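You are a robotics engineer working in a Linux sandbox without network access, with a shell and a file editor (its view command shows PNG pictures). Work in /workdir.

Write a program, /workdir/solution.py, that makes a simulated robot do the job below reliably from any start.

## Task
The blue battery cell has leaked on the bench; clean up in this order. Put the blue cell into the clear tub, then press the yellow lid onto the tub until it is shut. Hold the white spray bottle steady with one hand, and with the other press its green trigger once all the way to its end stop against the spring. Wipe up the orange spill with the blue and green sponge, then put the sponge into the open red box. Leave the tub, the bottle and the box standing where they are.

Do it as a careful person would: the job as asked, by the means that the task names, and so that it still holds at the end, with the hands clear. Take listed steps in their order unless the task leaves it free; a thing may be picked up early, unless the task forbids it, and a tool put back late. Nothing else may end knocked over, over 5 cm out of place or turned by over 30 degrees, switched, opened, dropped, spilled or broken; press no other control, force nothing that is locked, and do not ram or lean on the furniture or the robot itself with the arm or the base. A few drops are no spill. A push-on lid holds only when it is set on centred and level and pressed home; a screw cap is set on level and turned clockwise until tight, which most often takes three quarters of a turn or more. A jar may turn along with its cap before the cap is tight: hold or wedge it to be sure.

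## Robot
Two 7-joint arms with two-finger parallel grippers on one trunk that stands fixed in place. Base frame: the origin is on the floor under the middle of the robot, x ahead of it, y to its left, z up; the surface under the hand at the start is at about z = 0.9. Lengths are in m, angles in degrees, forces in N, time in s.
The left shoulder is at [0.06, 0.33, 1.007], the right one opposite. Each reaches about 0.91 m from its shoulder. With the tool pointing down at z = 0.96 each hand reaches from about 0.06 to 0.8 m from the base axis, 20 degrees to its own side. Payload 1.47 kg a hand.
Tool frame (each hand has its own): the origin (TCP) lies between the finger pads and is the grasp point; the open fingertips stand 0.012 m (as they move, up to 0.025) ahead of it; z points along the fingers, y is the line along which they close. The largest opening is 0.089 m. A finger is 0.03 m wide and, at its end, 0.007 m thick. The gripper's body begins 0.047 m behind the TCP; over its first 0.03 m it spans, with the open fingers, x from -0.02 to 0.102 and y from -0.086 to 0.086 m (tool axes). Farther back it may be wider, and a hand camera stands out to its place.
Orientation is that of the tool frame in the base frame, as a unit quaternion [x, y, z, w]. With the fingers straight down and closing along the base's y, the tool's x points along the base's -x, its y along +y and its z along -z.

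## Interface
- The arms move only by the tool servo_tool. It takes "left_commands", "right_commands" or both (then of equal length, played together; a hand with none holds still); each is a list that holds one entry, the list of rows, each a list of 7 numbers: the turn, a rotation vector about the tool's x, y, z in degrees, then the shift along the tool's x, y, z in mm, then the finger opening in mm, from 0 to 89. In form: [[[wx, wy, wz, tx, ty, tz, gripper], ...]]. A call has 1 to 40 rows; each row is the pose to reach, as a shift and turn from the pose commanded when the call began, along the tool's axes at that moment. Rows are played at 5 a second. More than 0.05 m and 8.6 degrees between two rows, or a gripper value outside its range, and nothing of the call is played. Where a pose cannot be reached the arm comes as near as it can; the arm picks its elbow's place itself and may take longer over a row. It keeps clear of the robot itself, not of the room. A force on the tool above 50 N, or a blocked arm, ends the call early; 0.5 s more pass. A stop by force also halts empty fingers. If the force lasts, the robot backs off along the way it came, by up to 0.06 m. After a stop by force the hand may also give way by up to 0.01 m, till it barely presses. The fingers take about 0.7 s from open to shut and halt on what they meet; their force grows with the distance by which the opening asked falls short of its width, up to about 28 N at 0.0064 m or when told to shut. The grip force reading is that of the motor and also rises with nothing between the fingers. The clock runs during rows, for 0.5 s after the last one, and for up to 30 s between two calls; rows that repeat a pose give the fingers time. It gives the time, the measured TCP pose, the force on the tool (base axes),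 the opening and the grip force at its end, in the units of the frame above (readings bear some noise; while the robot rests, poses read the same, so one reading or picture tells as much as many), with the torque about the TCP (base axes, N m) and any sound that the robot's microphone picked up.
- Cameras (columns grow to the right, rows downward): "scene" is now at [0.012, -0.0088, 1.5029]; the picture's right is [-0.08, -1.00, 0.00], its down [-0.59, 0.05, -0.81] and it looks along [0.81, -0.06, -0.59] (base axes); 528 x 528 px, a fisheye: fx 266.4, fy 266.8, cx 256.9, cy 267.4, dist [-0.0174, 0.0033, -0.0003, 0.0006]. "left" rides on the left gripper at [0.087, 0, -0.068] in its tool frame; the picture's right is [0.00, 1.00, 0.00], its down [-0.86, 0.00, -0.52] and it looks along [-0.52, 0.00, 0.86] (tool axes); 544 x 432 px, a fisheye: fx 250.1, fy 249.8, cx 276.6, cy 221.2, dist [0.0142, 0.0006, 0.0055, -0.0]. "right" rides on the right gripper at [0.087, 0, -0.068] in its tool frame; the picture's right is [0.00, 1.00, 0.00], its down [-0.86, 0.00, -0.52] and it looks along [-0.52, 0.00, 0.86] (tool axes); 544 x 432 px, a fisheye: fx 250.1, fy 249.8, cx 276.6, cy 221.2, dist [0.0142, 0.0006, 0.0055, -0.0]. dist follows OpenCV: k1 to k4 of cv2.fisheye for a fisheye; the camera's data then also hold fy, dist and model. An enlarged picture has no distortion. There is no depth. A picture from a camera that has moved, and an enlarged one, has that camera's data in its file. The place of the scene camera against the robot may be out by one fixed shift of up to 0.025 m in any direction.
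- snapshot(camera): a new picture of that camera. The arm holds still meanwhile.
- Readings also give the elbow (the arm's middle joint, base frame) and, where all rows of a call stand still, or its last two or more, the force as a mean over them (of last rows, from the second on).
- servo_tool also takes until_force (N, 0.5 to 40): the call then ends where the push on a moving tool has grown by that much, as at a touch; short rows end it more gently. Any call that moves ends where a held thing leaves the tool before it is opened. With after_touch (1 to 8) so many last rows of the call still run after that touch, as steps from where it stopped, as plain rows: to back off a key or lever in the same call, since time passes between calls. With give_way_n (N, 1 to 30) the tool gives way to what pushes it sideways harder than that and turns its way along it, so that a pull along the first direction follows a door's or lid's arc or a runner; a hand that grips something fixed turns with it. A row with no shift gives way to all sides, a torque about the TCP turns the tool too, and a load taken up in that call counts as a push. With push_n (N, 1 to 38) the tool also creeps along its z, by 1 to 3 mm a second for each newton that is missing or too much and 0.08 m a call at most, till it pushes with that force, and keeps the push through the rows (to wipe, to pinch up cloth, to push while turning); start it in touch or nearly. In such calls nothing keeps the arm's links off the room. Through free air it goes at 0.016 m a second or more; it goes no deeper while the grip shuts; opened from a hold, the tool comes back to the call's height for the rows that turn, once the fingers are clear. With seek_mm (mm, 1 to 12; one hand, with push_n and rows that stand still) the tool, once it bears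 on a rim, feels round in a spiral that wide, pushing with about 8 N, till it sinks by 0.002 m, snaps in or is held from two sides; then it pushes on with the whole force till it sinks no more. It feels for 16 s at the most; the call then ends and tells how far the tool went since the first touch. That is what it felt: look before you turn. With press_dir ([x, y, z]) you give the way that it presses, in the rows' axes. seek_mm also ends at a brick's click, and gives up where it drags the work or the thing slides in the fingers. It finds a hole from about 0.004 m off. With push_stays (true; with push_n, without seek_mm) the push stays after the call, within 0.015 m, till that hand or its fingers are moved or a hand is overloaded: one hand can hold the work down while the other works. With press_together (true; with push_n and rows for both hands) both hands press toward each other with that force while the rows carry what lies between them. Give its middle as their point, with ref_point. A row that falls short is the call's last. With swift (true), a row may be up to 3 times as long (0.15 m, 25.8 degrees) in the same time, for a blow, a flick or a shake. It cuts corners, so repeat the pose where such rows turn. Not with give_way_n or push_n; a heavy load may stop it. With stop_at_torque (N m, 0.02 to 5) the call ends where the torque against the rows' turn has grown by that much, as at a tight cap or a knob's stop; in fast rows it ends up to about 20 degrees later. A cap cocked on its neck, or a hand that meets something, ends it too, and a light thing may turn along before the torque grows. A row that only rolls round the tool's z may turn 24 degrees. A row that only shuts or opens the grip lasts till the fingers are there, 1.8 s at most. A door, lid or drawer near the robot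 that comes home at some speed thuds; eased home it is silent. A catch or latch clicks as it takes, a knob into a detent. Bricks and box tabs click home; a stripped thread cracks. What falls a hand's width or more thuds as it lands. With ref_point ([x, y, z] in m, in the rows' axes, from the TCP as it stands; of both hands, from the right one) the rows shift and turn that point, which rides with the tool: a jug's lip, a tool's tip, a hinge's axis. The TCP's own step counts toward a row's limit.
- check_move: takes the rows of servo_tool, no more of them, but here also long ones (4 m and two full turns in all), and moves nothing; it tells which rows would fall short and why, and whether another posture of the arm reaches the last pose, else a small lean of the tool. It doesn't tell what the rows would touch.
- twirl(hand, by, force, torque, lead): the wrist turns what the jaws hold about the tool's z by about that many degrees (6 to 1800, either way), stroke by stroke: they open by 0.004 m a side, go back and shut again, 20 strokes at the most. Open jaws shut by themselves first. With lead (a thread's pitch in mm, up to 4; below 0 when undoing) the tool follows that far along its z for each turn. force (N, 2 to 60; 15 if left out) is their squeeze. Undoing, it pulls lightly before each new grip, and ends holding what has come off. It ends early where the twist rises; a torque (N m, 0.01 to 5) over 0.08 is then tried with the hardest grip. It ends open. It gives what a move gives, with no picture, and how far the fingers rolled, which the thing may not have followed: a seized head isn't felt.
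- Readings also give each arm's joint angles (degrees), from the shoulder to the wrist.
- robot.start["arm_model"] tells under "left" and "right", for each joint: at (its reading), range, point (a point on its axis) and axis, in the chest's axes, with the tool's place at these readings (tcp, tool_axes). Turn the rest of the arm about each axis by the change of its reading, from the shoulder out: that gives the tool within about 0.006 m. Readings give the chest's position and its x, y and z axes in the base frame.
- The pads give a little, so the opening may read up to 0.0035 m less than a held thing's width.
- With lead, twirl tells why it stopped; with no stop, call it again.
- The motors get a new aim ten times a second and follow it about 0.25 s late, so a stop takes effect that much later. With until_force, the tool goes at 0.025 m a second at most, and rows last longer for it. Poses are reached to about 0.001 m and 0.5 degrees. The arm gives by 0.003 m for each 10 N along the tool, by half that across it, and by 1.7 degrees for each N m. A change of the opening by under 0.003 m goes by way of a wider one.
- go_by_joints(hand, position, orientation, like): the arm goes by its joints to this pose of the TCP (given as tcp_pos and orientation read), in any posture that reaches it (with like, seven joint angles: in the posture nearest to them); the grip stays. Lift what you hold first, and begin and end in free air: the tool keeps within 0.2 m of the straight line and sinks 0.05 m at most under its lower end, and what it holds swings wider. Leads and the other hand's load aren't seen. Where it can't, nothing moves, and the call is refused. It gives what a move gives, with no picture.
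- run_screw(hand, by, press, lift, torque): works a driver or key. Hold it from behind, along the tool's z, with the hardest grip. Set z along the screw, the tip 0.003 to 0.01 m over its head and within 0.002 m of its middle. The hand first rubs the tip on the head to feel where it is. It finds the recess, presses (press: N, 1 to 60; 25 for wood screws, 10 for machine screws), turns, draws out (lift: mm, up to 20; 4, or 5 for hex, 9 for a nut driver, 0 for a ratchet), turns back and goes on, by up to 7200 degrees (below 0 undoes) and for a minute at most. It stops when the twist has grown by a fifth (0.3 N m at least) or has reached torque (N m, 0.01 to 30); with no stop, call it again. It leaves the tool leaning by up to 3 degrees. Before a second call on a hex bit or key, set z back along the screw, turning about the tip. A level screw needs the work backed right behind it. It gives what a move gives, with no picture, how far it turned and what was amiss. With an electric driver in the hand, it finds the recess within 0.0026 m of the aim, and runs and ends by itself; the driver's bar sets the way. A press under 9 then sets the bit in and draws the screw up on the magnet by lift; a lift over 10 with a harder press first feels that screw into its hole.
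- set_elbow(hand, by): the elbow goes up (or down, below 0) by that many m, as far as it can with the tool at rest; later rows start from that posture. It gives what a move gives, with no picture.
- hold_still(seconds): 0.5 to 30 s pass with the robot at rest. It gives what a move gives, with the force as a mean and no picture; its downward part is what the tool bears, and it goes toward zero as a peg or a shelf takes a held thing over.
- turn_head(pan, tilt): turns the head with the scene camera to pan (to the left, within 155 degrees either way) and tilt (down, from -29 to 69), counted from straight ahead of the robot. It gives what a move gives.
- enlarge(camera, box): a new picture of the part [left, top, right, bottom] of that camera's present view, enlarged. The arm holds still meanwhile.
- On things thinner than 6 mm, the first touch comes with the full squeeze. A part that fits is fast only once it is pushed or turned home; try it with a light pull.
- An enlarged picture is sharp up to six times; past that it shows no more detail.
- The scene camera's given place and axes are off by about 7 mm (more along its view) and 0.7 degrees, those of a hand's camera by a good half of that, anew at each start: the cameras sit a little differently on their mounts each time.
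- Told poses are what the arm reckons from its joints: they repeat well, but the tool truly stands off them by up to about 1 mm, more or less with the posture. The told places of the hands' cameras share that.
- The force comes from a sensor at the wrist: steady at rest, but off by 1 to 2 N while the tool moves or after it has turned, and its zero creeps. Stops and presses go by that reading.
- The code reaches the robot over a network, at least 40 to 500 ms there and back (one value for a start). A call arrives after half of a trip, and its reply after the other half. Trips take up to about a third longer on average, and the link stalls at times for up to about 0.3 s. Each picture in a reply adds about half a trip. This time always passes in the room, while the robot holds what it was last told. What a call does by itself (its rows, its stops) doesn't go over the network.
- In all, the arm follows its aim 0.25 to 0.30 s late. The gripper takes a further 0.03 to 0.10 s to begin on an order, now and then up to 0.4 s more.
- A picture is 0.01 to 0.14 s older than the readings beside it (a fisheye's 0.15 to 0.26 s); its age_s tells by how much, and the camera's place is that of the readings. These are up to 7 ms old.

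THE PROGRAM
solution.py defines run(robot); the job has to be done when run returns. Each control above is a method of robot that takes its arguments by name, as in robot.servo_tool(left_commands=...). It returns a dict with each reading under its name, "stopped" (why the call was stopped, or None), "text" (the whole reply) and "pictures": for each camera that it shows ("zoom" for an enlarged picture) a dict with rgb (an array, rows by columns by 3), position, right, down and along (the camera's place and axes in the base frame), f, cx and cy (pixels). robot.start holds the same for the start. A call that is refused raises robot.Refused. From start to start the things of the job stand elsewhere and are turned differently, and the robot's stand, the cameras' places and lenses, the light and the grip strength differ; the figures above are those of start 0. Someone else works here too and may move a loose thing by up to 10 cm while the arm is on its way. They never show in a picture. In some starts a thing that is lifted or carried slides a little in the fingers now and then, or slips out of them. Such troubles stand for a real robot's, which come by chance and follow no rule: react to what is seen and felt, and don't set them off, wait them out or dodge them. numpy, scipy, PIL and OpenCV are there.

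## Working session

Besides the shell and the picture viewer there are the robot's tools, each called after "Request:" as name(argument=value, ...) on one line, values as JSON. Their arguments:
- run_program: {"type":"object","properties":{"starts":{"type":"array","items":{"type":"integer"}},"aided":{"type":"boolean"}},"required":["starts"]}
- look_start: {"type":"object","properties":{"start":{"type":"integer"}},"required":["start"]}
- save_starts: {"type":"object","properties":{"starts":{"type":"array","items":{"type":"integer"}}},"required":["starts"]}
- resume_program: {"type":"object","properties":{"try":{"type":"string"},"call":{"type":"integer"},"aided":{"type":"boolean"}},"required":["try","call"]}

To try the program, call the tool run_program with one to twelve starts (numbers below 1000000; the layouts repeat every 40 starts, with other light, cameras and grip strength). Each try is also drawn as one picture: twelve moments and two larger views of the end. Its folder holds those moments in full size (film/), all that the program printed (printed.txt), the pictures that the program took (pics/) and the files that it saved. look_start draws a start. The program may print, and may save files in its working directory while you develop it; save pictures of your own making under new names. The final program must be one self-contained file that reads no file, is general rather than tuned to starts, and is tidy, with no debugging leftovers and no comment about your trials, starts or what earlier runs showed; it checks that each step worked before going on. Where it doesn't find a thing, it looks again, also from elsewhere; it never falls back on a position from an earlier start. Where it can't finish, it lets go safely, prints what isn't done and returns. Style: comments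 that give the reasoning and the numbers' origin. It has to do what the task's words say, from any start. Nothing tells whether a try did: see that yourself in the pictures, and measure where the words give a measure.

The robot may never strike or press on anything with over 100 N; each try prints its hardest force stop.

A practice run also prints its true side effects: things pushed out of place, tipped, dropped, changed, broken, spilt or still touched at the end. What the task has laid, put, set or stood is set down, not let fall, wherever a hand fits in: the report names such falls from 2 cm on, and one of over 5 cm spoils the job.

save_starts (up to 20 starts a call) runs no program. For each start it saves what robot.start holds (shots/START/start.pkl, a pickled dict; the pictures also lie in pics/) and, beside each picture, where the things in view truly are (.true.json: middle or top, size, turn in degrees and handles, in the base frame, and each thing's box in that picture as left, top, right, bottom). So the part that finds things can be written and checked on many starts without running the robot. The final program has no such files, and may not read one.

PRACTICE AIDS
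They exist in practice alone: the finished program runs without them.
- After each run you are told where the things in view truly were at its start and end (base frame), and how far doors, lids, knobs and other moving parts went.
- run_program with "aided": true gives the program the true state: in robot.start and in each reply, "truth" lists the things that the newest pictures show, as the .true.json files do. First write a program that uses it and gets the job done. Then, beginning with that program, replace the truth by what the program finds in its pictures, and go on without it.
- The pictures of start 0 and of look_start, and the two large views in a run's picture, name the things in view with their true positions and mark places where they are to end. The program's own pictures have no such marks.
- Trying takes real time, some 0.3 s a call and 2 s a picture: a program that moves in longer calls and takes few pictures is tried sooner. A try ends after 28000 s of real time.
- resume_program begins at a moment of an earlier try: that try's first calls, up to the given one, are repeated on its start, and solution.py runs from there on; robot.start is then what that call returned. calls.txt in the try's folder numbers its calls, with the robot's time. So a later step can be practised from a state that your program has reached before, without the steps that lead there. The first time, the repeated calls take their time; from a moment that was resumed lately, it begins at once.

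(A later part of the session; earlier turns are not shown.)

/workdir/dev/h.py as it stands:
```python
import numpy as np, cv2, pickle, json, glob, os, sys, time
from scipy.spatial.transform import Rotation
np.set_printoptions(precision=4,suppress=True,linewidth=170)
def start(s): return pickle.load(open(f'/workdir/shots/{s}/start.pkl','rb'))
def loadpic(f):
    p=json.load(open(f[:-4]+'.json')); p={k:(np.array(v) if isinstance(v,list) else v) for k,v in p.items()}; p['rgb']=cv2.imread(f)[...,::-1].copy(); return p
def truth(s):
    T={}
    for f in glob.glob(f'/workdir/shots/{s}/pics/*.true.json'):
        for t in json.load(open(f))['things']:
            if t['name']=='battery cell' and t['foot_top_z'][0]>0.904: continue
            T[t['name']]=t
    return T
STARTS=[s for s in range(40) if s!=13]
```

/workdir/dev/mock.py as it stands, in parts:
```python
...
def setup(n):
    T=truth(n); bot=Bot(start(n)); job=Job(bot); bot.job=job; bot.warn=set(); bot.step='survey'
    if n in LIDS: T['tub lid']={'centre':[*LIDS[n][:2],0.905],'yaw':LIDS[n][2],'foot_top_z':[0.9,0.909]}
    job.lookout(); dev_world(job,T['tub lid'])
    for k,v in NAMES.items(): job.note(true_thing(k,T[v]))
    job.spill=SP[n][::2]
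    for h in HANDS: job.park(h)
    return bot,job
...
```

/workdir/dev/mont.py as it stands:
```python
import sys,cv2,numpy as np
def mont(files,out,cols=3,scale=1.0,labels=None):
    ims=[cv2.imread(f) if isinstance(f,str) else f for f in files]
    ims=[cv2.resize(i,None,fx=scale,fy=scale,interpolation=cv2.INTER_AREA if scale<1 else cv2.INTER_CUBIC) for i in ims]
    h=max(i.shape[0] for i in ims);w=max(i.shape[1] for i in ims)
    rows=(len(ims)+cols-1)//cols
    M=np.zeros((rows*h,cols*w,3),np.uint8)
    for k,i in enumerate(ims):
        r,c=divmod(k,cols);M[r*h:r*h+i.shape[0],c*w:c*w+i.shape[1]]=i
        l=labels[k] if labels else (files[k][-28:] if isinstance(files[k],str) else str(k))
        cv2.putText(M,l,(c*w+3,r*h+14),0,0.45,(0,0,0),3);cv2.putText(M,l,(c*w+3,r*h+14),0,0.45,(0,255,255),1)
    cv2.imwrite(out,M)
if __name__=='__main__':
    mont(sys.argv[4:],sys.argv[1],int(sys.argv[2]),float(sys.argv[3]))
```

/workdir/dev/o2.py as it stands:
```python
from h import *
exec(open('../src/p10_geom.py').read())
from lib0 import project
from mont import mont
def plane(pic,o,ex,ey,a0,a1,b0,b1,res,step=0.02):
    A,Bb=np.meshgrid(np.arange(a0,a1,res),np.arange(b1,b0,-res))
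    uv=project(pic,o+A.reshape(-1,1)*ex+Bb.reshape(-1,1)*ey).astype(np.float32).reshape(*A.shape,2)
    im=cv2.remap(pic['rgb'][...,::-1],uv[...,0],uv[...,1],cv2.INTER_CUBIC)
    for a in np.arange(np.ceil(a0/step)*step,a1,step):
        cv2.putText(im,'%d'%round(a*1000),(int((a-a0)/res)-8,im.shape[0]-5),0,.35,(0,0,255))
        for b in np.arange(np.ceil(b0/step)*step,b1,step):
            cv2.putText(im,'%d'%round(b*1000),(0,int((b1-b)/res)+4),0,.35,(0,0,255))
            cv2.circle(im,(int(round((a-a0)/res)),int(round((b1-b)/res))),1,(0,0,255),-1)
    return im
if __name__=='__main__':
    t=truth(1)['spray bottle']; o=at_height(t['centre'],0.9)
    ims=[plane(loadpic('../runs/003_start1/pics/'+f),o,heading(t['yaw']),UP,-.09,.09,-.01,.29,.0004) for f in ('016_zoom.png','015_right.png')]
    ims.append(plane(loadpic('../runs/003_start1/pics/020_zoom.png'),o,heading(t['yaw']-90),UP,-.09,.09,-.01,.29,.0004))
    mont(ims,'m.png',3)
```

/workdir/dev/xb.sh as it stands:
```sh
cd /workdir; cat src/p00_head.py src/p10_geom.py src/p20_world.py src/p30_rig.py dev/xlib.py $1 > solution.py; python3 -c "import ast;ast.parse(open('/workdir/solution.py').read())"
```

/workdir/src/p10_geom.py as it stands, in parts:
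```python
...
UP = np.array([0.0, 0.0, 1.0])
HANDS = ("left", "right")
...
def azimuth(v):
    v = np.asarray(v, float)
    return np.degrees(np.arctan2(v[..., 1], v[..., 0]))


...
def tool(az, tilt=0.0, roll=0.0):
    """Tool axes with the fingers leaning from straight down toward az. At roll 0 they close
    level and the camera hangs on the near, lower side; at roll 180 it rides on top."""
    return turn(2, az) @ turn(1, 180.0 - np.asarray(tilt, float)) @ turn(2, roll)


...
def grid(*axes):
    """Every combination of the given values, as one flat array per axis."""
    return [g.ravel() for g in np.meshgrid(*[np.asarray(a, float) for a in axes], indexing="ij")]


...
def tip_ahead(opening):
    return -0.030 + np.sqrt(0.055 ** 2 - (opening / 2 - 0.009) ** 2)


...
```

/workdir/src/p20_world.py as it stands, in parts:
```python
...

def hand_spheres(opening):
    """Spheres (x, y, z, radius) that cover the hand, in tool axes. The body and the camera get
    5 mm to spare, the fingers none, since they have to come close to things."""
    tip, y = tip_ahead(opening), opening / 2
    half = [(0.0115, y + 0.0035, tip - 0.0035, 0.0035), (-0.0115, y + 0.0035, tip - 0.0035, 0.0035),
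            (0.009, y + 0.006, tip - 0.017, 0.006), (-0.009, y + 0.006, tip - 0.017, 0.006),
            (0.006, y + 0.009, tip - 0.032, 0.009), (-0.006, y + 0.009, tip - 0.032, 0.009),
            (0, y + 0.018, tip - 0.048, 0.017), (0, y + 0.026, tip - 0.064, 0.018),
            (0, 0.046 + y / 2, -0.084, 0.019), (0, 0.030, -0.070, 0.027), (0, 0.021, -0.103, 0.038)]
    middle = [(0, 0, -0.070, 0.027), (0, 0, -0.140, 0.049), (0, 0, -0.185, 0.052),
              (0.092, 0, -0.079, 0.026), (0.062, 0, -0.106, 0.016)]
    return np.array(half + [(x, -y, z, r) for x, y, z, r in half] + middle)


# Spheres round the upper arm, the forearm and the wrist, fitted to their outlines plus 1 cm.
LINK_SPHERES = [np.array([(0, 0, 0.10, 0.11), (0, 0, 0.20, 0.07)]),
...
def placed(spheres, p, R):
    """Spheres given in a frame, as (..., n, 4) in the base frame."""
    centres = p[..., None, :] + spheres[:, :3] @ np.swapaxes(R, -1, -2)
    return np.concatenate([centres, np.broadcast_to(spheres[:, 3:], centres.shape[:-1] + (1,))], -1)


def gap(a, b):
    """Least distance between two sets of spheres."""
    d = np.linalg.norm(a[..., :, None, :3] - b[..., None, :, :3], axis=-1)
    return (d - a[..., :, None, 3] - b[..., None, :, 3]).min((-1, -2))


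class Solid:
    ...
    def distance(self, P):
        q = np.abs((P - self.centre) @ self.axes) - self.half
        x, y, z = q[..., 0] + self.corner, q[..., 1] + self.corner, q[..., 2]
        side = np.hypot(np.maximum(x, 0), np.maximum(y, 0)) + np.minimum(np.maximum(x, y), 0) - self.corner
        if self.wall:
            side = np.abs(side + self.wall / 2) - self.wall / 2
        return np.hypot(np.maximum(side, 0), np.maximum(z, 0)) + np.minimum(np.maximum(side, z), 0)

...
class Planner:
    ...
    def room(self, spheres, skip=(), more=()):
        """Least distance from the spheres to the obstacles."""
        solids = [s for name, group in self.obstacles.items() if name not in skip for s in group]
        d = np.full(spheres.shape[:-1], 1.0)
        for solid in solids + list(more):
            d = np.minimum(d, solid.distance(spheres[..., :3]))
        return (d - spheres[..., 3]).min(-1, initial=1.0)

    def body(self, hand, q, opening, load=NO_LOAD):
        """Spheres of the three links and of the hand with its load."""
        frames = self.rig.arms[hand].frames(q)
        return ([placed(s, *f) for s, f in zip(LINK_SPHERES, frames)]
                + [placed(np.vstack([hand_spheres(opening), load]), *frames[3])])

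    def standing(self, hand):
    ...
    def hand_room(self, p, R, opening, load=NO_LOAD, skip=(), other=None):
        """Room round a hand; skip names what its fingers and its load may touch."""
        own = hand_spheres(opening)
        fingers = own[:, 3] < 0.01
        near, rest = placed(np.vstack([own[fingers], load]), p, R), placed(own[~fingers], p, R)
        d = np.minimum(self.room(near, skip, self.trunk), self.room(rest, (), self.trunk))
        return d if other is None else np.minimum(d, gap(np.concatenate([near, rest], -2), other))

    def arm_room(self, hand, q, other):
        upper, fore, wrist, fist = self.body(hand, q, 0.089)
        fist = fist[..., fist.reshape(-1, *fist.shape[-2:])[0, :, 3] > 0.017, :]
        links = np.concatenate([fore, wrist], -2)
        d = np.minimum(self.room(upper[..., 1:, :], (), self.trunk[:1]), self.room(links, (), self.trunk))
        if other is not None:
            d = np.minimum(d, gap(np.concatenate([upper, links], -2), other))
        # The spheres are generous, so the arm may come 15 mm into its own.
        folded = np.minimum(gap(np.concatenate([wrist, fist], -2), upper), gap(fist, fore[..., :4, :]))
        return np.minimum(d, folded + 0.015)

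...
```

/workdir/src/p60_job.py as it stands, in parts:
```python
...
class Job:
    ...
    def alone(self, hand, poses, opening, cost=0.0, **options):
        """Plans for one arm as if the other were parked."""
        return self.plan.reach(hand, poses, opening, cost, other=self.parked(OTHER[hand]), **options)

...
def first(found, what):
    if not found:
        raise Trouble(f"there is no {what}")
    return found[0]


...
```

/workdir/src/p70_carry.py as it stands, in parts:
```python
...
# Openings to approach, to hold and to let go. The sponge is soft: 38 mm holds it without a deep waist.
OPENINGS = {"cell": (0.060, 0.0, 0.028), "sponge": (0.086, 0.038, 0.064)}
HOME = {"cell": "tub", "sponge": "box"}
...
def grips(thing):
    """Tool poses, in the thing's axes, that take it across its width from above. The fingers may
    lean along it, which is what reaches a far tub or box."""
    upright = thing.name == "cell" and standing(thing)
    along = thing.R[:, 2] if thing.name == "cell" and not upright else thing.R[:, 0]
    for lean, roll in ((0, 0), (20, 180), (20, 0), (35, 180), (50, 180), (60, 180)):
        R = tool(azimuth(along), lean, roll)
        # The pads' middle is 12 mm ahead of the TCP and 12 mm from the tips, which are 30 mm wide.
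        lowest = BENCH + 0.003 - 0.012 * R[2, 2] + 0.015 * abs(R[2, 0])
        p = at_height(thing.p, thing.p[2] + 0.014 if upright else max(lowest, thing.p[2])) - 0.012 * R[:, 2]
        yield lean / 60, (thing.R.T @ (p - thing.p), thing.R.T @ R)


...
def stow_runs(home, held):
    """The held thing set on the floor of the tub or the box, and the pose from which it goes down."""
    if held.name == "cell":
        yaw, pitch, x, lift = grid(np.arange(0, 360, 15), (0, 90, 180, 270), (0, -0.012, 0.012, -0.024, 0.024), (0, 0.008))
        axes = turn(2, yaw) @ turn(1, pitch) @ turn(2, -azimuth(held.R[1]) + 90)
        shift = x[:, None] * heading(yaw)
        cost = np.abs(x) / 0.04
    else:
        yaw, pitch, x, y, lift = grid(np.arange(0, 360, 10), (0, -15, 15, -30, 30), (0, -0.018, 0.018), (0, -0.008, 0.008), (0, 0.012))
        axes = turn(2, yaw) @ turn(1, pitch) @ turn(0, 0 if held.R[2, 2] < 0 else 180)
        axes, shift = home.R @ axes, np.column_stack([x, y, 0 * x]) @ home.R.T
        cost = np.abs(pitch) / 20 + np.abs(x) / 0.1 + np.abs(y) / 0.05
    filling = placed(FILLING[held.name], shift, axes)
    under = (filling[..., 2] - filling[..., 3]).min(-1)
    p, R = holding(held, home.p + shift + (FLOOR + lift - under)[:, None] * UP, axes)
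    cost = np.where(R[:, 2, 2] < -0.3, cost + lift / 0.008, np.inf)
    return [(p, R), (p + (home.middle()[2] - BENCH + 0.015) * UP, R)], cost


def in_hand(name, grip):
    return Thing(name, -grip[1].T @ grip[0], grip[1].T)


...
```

View /workdir/dev/m.png

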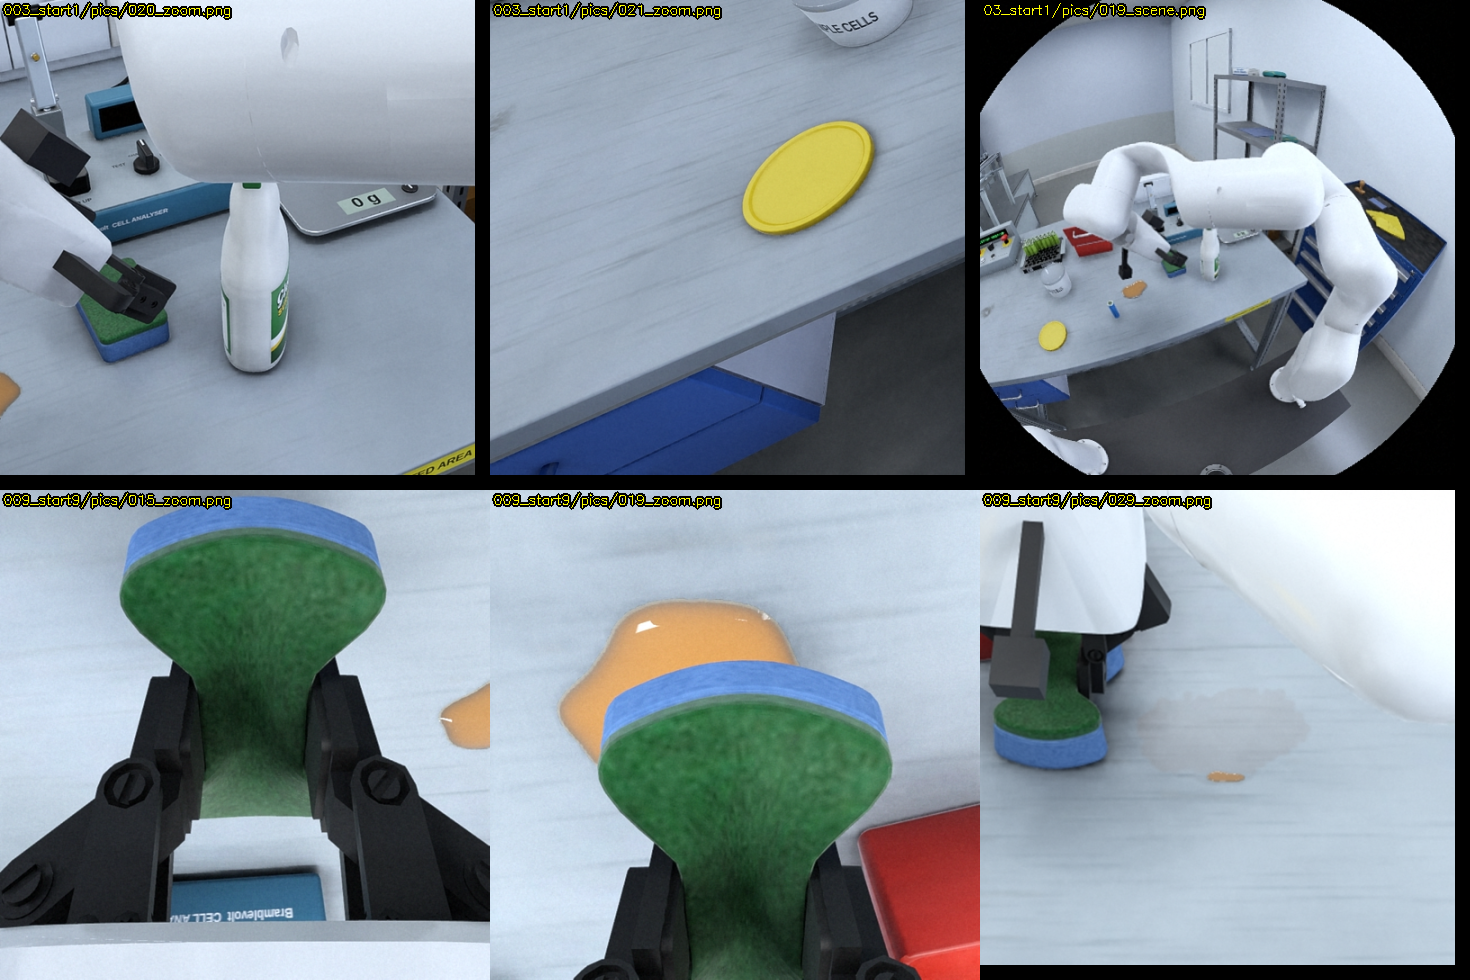

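```bash
cd /workdir/dev && cat > t.py <<'E'
from o2 import *
ims=[]
for s,x in ((10,0.015),(10,0.011)):
    d=start(s); p=d['pictures']['left']; R=Rotation.from_quat(d['left_orientation']).as_matrix(); o=np.array(d['left_tcp_pos'])
    p['rgb']=(255*(p['rgb']/255.)**0.55).astype(np.uint8)
    ims.append(plane(p,o+R[:,0]*x,R[:,1],R[:,2],0.02,0.11,-0.07,0.03,0.00015,0.01))
mont(ims,'m.png',2)
E
python3 t.py
```

```text
(no output)
```

View /workdir/dev/m.png

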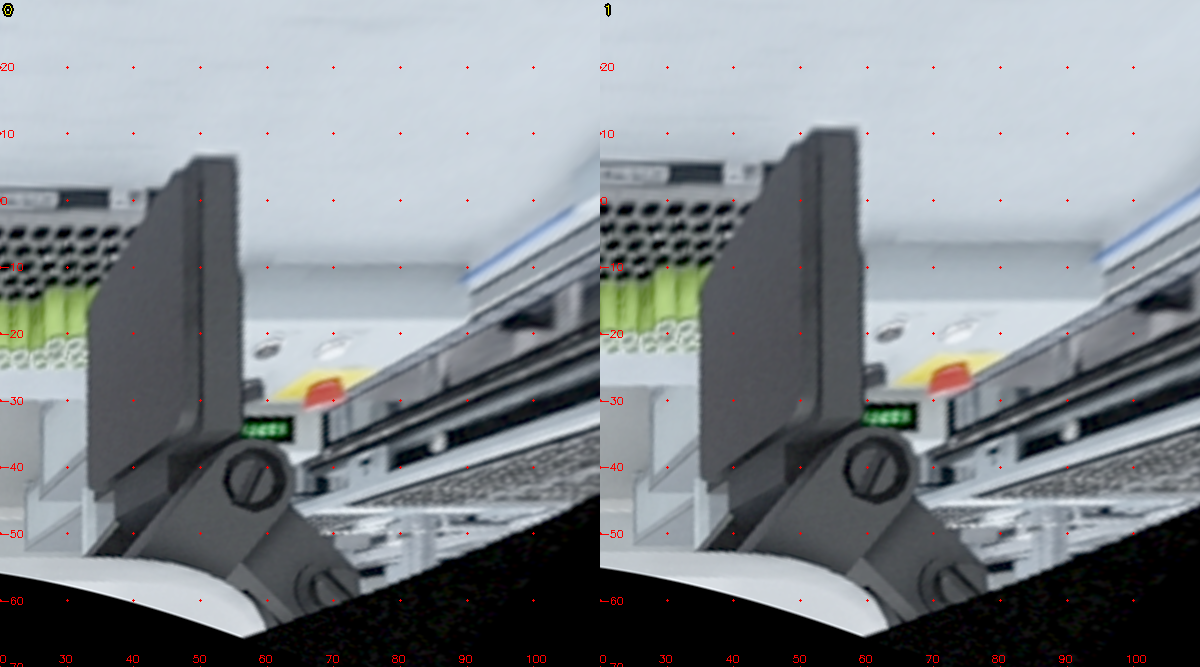

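```bash
cd /workdir && python3 - <<'E'
s=open('src/p20_world.py').read()
a=s.index('def hand_spheres'); b=s.index('# Spheres round the upper arm')
s=s[:a]+'''def hand_spheres(opening):
    """Spheres (x, y, z, radius) that cover the hand, in tool axes, the finger plates first. The
    body and the camera get 5 mm to spare, the fingers none, since they come close to things."""
    tip, y = tip_ahead(opening), opening / 2
    plates = [(0.0115, y + 0.0035, tip - 0.0035, 0.0035), (0.0105, y + 0.0045, tip - 0.018, 0.005),
              (0.0105, y + 0.0045, tip - 0.033, 0.005)]
    links = [(0.010, y + 0.010, tip - 0.048, 0.008), (0.006, y + 0.019, tip - 0.064, 0.011)]
    sides = [(0, 0.044 + y / 2, -0.080, 0.016), (0, 0.030, -0.070, 0.027), (0, 0.021, -0.103, 0.038)]
    middle = [(0, 0, -0.070, 0.027), (0, 0, -0.140, 0.049), (0, 0, -0.185, 0.052),
              (0.092, 0, -0.079, 0.026), (0.062, 0, -0.106, 0.016)]
    return np.array([(a * x, b * y, z, r) for x, y, z, r in plates + links for a in (1, -1) for b in (1, -1)]
                    + [(x, b * y, z, r) for x, y, z, r in sides for b in (1, -1)] + middle)


'''+s[b:]
s=s.replace('''        solids = [s for name, group in self.obstacles.items() if name not in skip for s in group]
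        d = np.full(spheres.shape[:-1], 1.0)
        for solid in solids + list(more):
            d = np.minimum(d, solid.distance(spheres[..., :3]))
        return (d - spheres[..., 3]).min(-1, initial=1.0)
''','''        solids = [s for name, group in self.obstacles.items() if name not in skip for s in group]
        sets = spheres.reshape(-1, *spheres.shape[-2:])
        middle = sets[..., :3].mean(1)
        size = (np.linalg.norm(sets[..., :3] - middle[:, None], axis=-1) + sets[..., 3]).max(1)
        room = np.ones(len(sets))
        for solid in solids + list(more):
            d = solid.distance(middle) - size      # beyond 5 cm this bound will do
            near = d < np.minimum(room, 0.05)
            d[near] = (solid.distance(sets[near, :, :3]) - sets[near, :, 3]).min(1)
            room = np.minimum(room, d)
        return room.reshape(spheres.shape[:-2])
''')
s=s.replace('''        fingers = own[:, 3] < 0.01
        near, rest = placed(np.vstack([own[fingers], load]), p, R), placed(own[~fingers], p, R)
''','''        near, rest = placed(np.vstack([own[:12], load]), p, R), placed(own[12:], p, R)
''')
s=s.replace('''        fist = fist[..., fist.reshape(-1, *fist.shape[-2:])[0, :, 3] > 0.017, :]
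''','''        fist = fist[..., -11:, :]
''')
s=s.replace('''    d = np.linalg.norm(a[..., :, None, :3] - b[..., None, :, :3], axis=-1)
    return (d - a[..., :, None, 3] - b[..., None, :, 3]).min((-1, -2))
''','''    p, q = a[..., :3], b[..., :3]
    square = (p * p).sum(-1)[..., :, None] + (q * q).sum(-1)[..., None, :] - 2 * p @ np.swapaxes(q, -1, -2)
    return (np.sqrt(np.abs(square)) - a[..., :, None, 3] - b[..., None, :, 3]).min((-1, -2))
''')
open('src/p20_world.py','w').write(s)
s=open('src/p70_carry.py').read()
s=s.replace('''        lowest = BENCH + 0.003 - 0.012''','''        lowest = BENCH + (0.003 if thing.name == "cell" else 0.010) - 0.012''')
s=s.replace('''grid(np.arange(0, 360, 10), (0, -15, 15, -30, 30), (0, -0.018, 0.018), (0, -0.008, 0.008), (0, 0.012))''',
'''grid(np.arange(0, 360, 10), (0, -15, 15, -30, 30), (0, -0.018, 0.018), (0, -0.005, 0.005), (0, 0.008, 0.016, 0.026, 0.036))''')
s=s.replace('''    cost = np.where(R[:, 2, 2] < -0.3, cost + lift / 0.008, np.inf)''','''    fall = lift - under + under.max()
    cost = np.where((R[:, 2, 2] < -0.3) & ((fall < 0.04) | (held.name == "cell")), cost + lift / 0.01, np.inf)''')
s=s.replace('(home.middle()[2] - BENCH + 0.015) * UP','(home.middle()[2] - BENCH + 0.015 - lift)[:, None] * UP')
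s=s.replace('"sponge": (0.086, 0.038, 0.064)','"sponge": (0.086, 0.038, 0.063)')
open('src/p70_carry.py','w').write(s)
E
cat > dev/t.py <<'E'
from mock import *
for n in [int(a) for a in sys.argv[1:]] or STARTS:
    t=time.time(); bot,job=setup(n); o=[]
    job.plan.obstacles.pop('sponge')
    for hand in HANDS:
        best=None
        for c,grip in grips(job.things['sponge']):
            held=in_hand('sponge',grip); poses,cost=stow_runs(job.things['box'],held)
            f=job.alone(hand,poses,0.063,cost,load=placed(FILLING['sponge'],held.p,held.R),skip=('bench',))
            if f and (best is None or f[0][0]<best[0]):
                i=f[0][1]; p,R=poses[0][0][i],poses[0][1][i]; best=(round(f[0][0],1),hand[0],'lean',round(c*60),'fall',round(1000*((p+R@held.p)[2]-0.919)),'tilt',round(np.degrees(np.arccos(-R[2,2]))))
        o+=best or ['-']
    print(n,*o,f'{time.time()-t:.0f}s',flush=True)
E
cd dev; (python3 t.py $(seq 0 12) $(seq 14 19) > a.txt &  python3 t.py $(seq 20 39) > b.txt; wait); cat a.txt b.txt
```

```text
0 1.9 l lean 20 fall 11 tilt 5 2.0 r lean 0 fall 11 tilt 15 7s
1 - - 1s
2 4.1 l lean 35 fall 19 tilt 50 - 1s
3 4.2 l lean 60 fall 27 tilt 60 - 1s
4 2.8 l lean 60 fall 19 tilt 45 4.5 r lean 60 fall 27 tilt 60 1s
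5 - - 1s
6 - 1.8 r lean 35 fall 11 tilt 20 4s
7 1.8 l lean 35 fall 11 tilt 20 - 4s
8 1.9 l lean 0 fall 11 tilt 15 2.4 r lean 50 fall 11 tilt 35 5s
9 1.9 l lean 0 fall 11 tilt 15 2.1 r lean 50 fall 11 tilt 35 4s
10 2.8 l lean 60 fall 19 tilt 45 4.7 r lean 20 fall 36 tilt 50 1s
11 - 5.0 r lean 35 fall 36 tilt 65 0s
12 3.0 l lean 35 fall 19 tilt 50 3.7 r lean 35 fall 19 tilt 50 1s
14 2.0 l lean 50 fall 11 tilt 35 2.2 r lean 50 fall 11 tilt 35 1s
15 3.0 l lean 60 fall 19 tilt 45 2.0 r lean 50 fall 11 tilt 35 1s
16 1.5 l lean 20 fall 1 tilt 20 1.9 r lean 20 fall 9 tilt 20 4s
17 - - 1s
18 - - 0s
19 1.8 l lean 0 fall 11 tilt 15 3.0 r lean 60 fall 19 tilt 45 3s
20 - - 1s
21 1.5 l lean 20 fall 1 tilt 20 1.6 r lean 20 fall 1 tilt 20 7s
22 2.3 l lean 50 fall 11 tilt 35 3.1 r lean 35 fall 19 tilt 50 1s
23 2.9 l lean 60 fall 19 tilt 45 - 1s
24 2.0 l lean 35 fall 11 tilt 20 3.0 r lean 60 fall 19 tilt 45 2s
25 - - 1s
26 4.6 l lean 20 fall 36 tilt 50 2.3 r lean 50 fall 11 tilt 35 1s
27 4.6 l lean 20 fall 36 tilt 50 4.5 r lean 35 fall 27 tilt 50 1s
28 3.4 l lean 35 fall 19 tilt 50 - 0s
29 1.9 l lean 35 fall 11 tilt 20 4.6 r lean 50 fall 36 tilt 20 3s
30 2.0 l lean 50 fall 11 tilt 35 - 1s
31 - 4.2 r lean 60 fall 27 tilt 60 1s
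32 4.4 l lean 35 fall 36 tilt 65 5.6 r lean 35 fall 36 tilt 65 0s
33 4.5 l lean 60 fall 27 tilt 60 3.0 r lean 60 fall 19 tilt 45 1s
34 - 4.4 r lean 60 fall 27 tilt 60 0s
35 1.8 l lean 0 fall 11 tilt 15 1.9 r lean 20 fall 9 tilt 20 5s
36 - - 1s
37 1.9 l lean 0 fall 11 tilt 15 - 2s
38 - - 0s
39 4.9 l lean 35 fall 36 tilt 65 4.6 r lean 20 fall 36 tilt 50 1s
```

```bash
cd /workdir/dev && cat > t.py <<'E'
from mock import *
rng=np.random.default_rng(0)
def G(lean,roll,off):
    R=tool(0,lean,roll); low=0.010-0.012*R[2,2]+0.015*abs(R[2,0])-0.016
    p=np.array([-off,0,max(low,0)])-0.012*R[:,2]; return p,R
for n in [int(a) for a in sys.argv[1:]]:
    t=time.time(); bot,job=setup(n); box=job.things['box']
    job.plan.obstacles.pop('sponge'); res=[]
    for hand in HANDS:
        rad=azimuth(box.p-job.rig.arms[hand].shoulder)
        for lean,roll,off in [(0,0,0),(0,0,0.028),(0,180,0.028),(35,180,0),(35,180,0.028),(50,180,0.028),(70,180,0.0),(70,180,0.028),(30,0,0.028)]:
            held=in_hand('sponge',G(lean,roll,off)); N=30000
            az,tilt,rl=rad+rng.uniform(-75,75,N),rng.uniform(15,75,N),rng.uniform(-180,180,N)
            R=tool(az,tilt,rl); c=np.column_stack([rng.uniform(-.05,.05,N),rng.uniform(-.03,.03,N),rng.uniform(0.02,0.062,N)])
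            C=box.p+c@box.R.T; p=C-R@held.p; load=placed(FILLING['sponge'],held.p,held.R)
            L=placed(load,p,R); under=(L[...,2]-L[...,3]).min(-1)-0.903
            ok=(under>0)&(np.linalg.norm(p-0.247*R[:,:,2]-job.rig.arms[hand].shoulder,axis=1)<0.72)
            p,R,c,under,az,tilt,rl=[a[ok] for a in (p,R,c,under,az,tilt,rl)]
            ok=job.plan.hand_room(p,R,0.063,load,('bench',))>0.003
            p,R,c,under,az,tilt,rl=[a[ok] for a in (p,R,c,under,az,tilt,rl)]
            if not len(p): continue
            f=job.alone(hand,[(p,R),(p+(0.07-under)[:,None]*UP,R)],0.063,(c[:,2]-0.019)*50+under*100,load=load,skip=('bench',))
            if f:
                i=f[0][1]; A=box.R.T@R[i]@held.R
                res.append((round(f[0][0],1),hand[0],(lean,roll,off),'n',len(p),'fall',round(1000*(c[i,2]-0.019)),'gap',round(1000*under[i]),'az',round(az[i]-rad),'tilt',round(tilt[i]),'roll',round(rl[i]),'xy',np.round(1000*c[i,:2]),'long',np.round(A[:,0],1),'wide',np.round(A[:,1],1)))
    print(n,f'{time.time()-t:.0f}s')
    for r in sorted(res,key=lambda r:r[0])[:4]: print('   ',*r,flush=True)
E
(python3 t.py 1 5 17 18 20 > a.txt &  python3 t.py 25 36 38 11 39 > b.txt; wait); cat a.txt b.txt
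```

```text
1 4s
    2.9 l (30, 0, 0.028) n 24 fall 33 gap 0 az -27 tilt 30 roll 174 xy [ -3. -10.] long [ 0.2  0.5 -0.9] wide [-0.9  0.5  0.1]
    4.0 l (70, 180, 0.028) n 7 fall 38 gap 4 az -33 tilt 24 roll 146 xy [12.  7.] long [-0.3 -0.6 -0.7] wide [ 1.  -0.2 -0.2]
5 3s
    3.3 l (30, 0, 0.028) n 13 fall 38 gap 2 az -4 tilt 34 roll 155 xy [ -2. -26.] long [-0.3  0.5 -0.9] wide [-1.  -0.1  0.2]
17 3s
    4.4 l (30, 0, 0.028) n 3 fall 42 gap 4 az -17 tilt 38 roll 153 xy [ -2. -18.] long [-0.1  0.5 -0.9] wide [-0.9  0.2  0.3]
18 2s
    2.6 l (35, 180, 0.028) n 26 fall 34 gap 1 az 16 tilt 56 roll -4 xy [27.  0.] long [ 0.   0.1 -1. ] wide [0.6 0.8 0.1]
    2.6 l (30, 0, 0.028) n 51 fall 36 gap 2 az -19 tilt 68 roll -175 xy [12. -6.] long [-0.1  0.1 -1. ] wide [ 1.   0.3 -0.1]
    3.0 l (0, 0, 0.028) n 16 fall 39 gap 1 az -8 tilt 74 roll -163 xy [2. 2.] long [-0.1 -0.4 -0.9] wide [ 0.9  0.4 -0.3]
    3.0 l (50, 180, 0.028) n 23 fall 33 gap 0 az -19 tilt 59 roll 0 xy [ 17. -23.] long [-0.1  0.3 -0.9] wide [ 0.9  0.3 -0. ]
20 2s
    2.5 r (35, 180, 0.028) n 26 fall 35 gap 2 az -22 tilt 61 roll -3 xy [22.  1.] long [-0.   0.1 -1. ] wide [0.8 0.5 0. ]
    2.6 r (50, 180, 0.028) n 18 fall 37 gap 1 az -17 tilt 52 roll 9 xy [ 9. -5.] long [-0.2  0.1 -1. ] wide [ 0.9  0.5 -0.1]
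    2.6 r (30, 0, 0.028) n 19 fall 36 gap 1 az -12 tilt 60 roll -168 xy [-2.  9.] long [-0.1 -0.1 -1. ] wide [ 0.8  0.6 -0.2]
    2.9 r (70, 180, 0.028) n 9 fall 37 gap 1 az -10 tilt 49 roll 17 xy [ -3. -19.] long [-0.4  0.3 -0.9] wide [ 0.8  0.5 -0.2]
25 2s
36 2s
    3.8 r (30, 0, 0.028) n 4 fall 38 gap 1 az 4 tilt 39 roll -154 xy [-26. -19.] long [ 0.   0.5 -0.9] wide [-0.9 -0.4 -0.3]
38 2s
    3.9 r (70, 180, 0.028) n 10 fall 42 gap 6 az 21 tilt 49 roll -105 xy [7. 9.] long [ 0.7 -0.5 -0.5] wide [0.7 0.1 0.7]
11 2s
    2.7 r (35, 180, 0.028) n 40 fall 37 gap 1 az -14 tilt 61 roll -11 xy [20.  4.] long [ 0.1  0.1 -1. ] wide [1.  0.2 0.2]
    2.7 r (30, 0, 0.028) n 42 fall 34 gap 1 az -17 tilt 72 roll -179 xy [-3.  6.] long [-0.   0.2 -1. ] wide [ 1.  0. -0.]
    2.9 l (50, 180, 0.028) n 16 fall 36 gap 1 az 6 tilt 54 roll -10 xy [  3. -21.] long [ 0.2  0.2 -1. ] wide [ 1.  -0.2  0.1]
    3.0 l (30, 0, 0.028) n 48 fall 39 gap 1 az 4 tilt 66 roll 160 xy [16. -9.] long [ 0.3  0.  -0.9] wide [ 0.9 -0.2  0.3]
39 3s
    2.2 r (50, 180, 0.028) n 55 fall 33 gap 0 az -28 tilt 55 roll -1 xy [ 6. -3.] long [ 0.   0.3 -1. ] wide [ 1. -0.  0.]
    2.4 r (35, 180, 0.028) n 71 fall 35 gap 2 az -22 tilt 61 roll -3 xy [22.  1.] long [ 0.   0.1 -1. ] wide [1.  0.1 0. ]
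    2.4 r (30, 0, 0.028) n 61 fall 36 gap 1 az -12 tilt 60 roll -168 xy [-2.  9.] long [-0.2 -0.  -1. ] wide [ 1.   0.1 -0.2]
    2.6 l (35, 180, 0.028) n 45 fall 36 gap 3 az 20 tilt 56 roll -6 xy [-23.  -9.] long [ 0.1  0.  -1. ] wide [1.  0.1 0.1]
```

```bash
cd /workdir/dev && cat > t.py <<'E'
from mock import *
rng=np.random.default_rng(0)
def G(lean,roll,off):
    R=tool(0,lean,roll); low=0.008-0.012*R[2,2]+0.015*abs(R[2,0])-0.016
    p=np.array([-off,0,max(low,0)])-0.012*R[:,2]; return p,R
GAP=float(os.environ.get('GAP',0.002))
for n in [int(a) for a in sys.argv[1:]]:
    t=time.time(); bot,job=setup(n); box=job.things['box']
    job.plan.obstacles={'box':job.plan.obstacles['box']}; res=[]
    for hand in HANDS:
        sh=job.rig.arms[hand].shoulder; rad=azimuth(box.p-sh)
        if np.linalg.norm(box.p-sh)>0.96: continue
        for lean,roll,off in [(0,0,0.032),(35,180,0.032),(55,180,0.032),(70,180,0.032),(20,0,0.032),(35,0,0.032)]:
            held=in_hand('sponge',G(lean,roll,off)); N=3000; load=placed(FILLING['sponge'],held.p,held.R)
            span=np.array([75,35,180,.05,.03]); X=np.array([rad,45,0,0,0])+span*rng.uniform(-1,1,(N,5))
            for it in range(5):
                R=tool(X[:,0],X[:,1],X[:,2]); L=placed(load,-R@held.p,R); cz=0.003+GAP-(L[...,2]-L[...,3]).min(-1)
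                c=np.column_stack([X[:,3:],cz]); p=box.p+c@box.R.T-R@held.p
                w=p-0.247*R[:,:,2]-sh; ax=(w*R[:,:,2]).sum(1); d=np.hypot(ax,np.sqrt((w*w).sum(1)-ax**2)-0.076)
                room=np.minimum(job.plan.hand_room(p,R,0.063,load),job.plan.hand_room(p+0.035*UP,R,0.063,load))
                sc=np.minimum(room,0.642-d)
                o=np.argsort(-sc)[:150]
                if it<4: X=np.vstack([X[o],X[o][rng.integers(150,size=1500)]+span*0.15*0.6**it*rng.normal(size=(1500,5))])
            o=o[sc[o]>0]
            if not len(o): continue
            p,R,c,X,sc=[a[o] for a in (p,R,c,X,sc)]
            f=job.alone(hand,[(p,R),(p+0.07*UP,R)],0.063,-sc*100,load=load,skip=('bench',))
            if f:
                i=f[0][1]; A=box.R.T@R[i]@held.R
                res.append((round(1000*sc[i],1),hand[0],(lean,roll,off),'fall',round(1000*(c[i,2]-0.019)),'az',round(X[i,0]-rad),'tilt',round(X[i,1]),'roll',round(X[i,2]),'xy',np.round(1000*c[i,:2]),'long',np.round(A[:,0],1),'wide',np.round(A[:,1],1),'q4',round(f[0][2][0][3])))
    print(n,f'{time.time()-t:.0f}s')
    for r in sorted(res,key=lambda r:-r[0])[:3]: print('   ',*r,flush=True)
E
(python3 t.py 1 5 17 18 20 > a.txt &  python3 t.py 25 36 38 31 34 > b.txt; wait); cat a.txt b.txt
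```

```text
1 5s
    14.0 l (35, 0, 0.032) fall 39 az -29 tilt 32 roll 149 xy [-16.  -7.] long [-0.2  0.5 -0.9] wide [-0.9  0.2  0.3] q4 57
    12.9 r (20, 0, 0.032) fall 35 az 50 tilt 77 roll -181 xy [-38.  -1.] long [ 0.1 -0.  -1. ] wide [ 0. -1.  0.] q4 48
    10.9 r (35, 180, 0.032) fall 35 az 44 tilt 66 roll 2 xy [-41.  -3.] long [ 0.2  0.  -1. ] wide [-0.1 -1.  -0. ] q4 56
5 5s
    11.9 l (35, 0, 0.032) fall 39 az -25 tilt 34 roll 150 xy [ 12. -11.] long [-0.2  0.5 -0.9] wide [-0.9  0.2  0.3] q4 56
    7.8 l (20, 0, 0.032) fall 34 az -2 tilt 31 roll 165 xy [25. -7.] long [-0.1  0.6 -0.8] wide [-1.  -0.   0.1] q4 57
    7.6 l (35, 180, 0.032) fall 41 az -50 tilt 51 roll -34 xy [23. -9.] long [-0.2  0.4 -0.9] wide [-0.7  0.6  0.4] q4 54
17 5s
    8.3 l (35, 180, 0.032) fall 41 az -42 tilt 52 roll -34 xy [ 22. -11.] long [-0.3  0.4 -0.9] wide [-0.7  0.6  0.4] q4 53
    7.8 l (35, 0, 0.032) fall 41 az -42 tilt 57 roll 144 xy [ 13. -13.] long [-0.3  0.4 -0.9] wide [-0.7  0.6  0.5] q4 56
    6.8 l (20, 0, 0.032) fall 39 az -56 tilt 78 roll 167 xy [42. -0.] long [-0.2  0.2 -1. ] wide [-0.3  0.9  0.2] q4 49
18 3s
    21.2 l (35, 0, 0.032) fall 38 az -13 tilt 63 roll 191 xy [ 3. -3.] long [-0.2  0.1 -1. ] wide [ 0.9  0.3 -0.2] q4 55
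    19.9 l (35, 180, 0.032) fall 37 az -14 tilt 63 roll 9 xy [-0. -4.] long [-0.2  0.1 -1. ] wide [ 0.9  0.3 -0.1] q4 52
    19.9 l (20, 0, 0.032) fall 34 az -20 tilt 68 roll 181 xy [14. -1.] long [-0. -0. -1.] wide [ 1.   0.3 -0. ] q4 51
20 5s
    19.2 r (35, 180, 0.032) fall 38 az -23 tilt 63 roll 13 xy [ 5. -2.] long [-0.2  0.  -1. ] wide [ 0.9  0.4 -0.2] q4 54
    18.4 r (35, 0, 0.032) fall 40 az -19 tilt 62 roll -161 xy [2. 3.] long [-0.3 -0.  -1. ] wide [ 0.9  0.4 -0.3] q4 55
    18.1 r (20, 0, 0.032) fall 36 az -21 tilt 65 roll 185 xy [16.  5.] long [-0.  -0.1 -1. ] wide [ 0.9  0.5 -0.1] q4 55
25 5s
    13.1 r (20, 0, 0.032) fall 34 az 41 tilt 75 roll 179 xy [-37.  -1.] long [ 0.1 -0.  -1. ] wide [-0. -1.  0.] q4 65
    12.3 r (35, 180, 0.032) fall 35 az 42 tilt 68 roll -2 xy [-33.  -1.] long [ 0.2 -0.  -1. ] wide [ 0. -1.  0.] q4 58
    12.3 r (35, 0, 0.032) fall 34 az 42 tilt 61 roll 179 xy [-33.   1.] long [ 0.1 -0.  -1. ] wide [ 0. -1.  0.] q4 54
36 5s
    12.9 r (35, 180, 0.032) fall 34 az 48 tilt 59 roll 0 xy [-38.   1.] long [ 0.1  0.  -1. ] wide [ 0. -1.  0.] q4 55
    12.6 r (35, 0, 0.032) fall 34 az 46 tilt 58 roll 178 xy [-43.  -1.] long [ 0.1 -0.  -1. ] wide [-0. -1.  0.] q4 60
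    12.5 r (20, 0, 0.032) fall 34 az 50 tilt 66 roll -178 xy [-39.   1.] long [-0.1  0.  -1. ] wide [ 0. -1. -0.] q4 56
38 5s
    13.5 r (35, 180, 0.032) fall 34 az 37 tilt 58 roll -1 xy [-35.   0.] long [ 0.1 -0.  -1. ] wide [ 0.1 -1.   0. ] q4 54
    13.4 r (35, 0, 0.032) fall 34 az 35 tilt 58 roll 178 xy [-38.   0.] long [ 0.1 -0.  -1. ] wide [ 0.1 -1.   0. ] q4 58
    13.3 r (0, 0, 0.032) fall 35 az 42 tilt 80 roll -178 xy [-29.   0.] long [-0.2 -0.  -1. ] wide [ 0.2 -1.  -0. ] q4 50
31 6s
    13.4 r (35, 0, 0.032) fall 34 az 27 tilt 57 roll -182 xy [-30.   1.] long [ 0. -0. -1.] wide [ 0.1 -1.   0. ] q4 56
    13.2 r (20, 0, 0.032) fall 33 az 23 tilt 70 roll -179 xy [-35.   1.] long [ 0.  0. -1.] wide [ 0.1 -1.  -0. ] q4 64
    12.8 r (35, 180, 0.032) fall 36 az 31 tilt 70 roll -4 xy [-22.   0.] long [ 0.3 -0.  -1. ] wide [ 0.2 -1.   0.1] q4 58
34 3s
    13.3 r (70, 180, 0.032) fall 41 az -47 tilt 47 roll -39 xy [-0. -4.] long [-0.5  0.1 -0.8] wide [-0.6  0.7  0.5] q4 59
    12.8 r (55, 180, 0.032) fall 41 az -42 tilt 49 roll -36 xy [-4. -8.] long [-0.4  0.2 -0.9] wide [-0.6  0.7  0.4] q4 62
    12.8 r (35, 0, 0.032) fall 40 az -14 tilt 36 roll 137 xy [16. -7.] long [-0.3  0.5 -0.8] wide [-0.9  0.2  0.4] q4 67
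```

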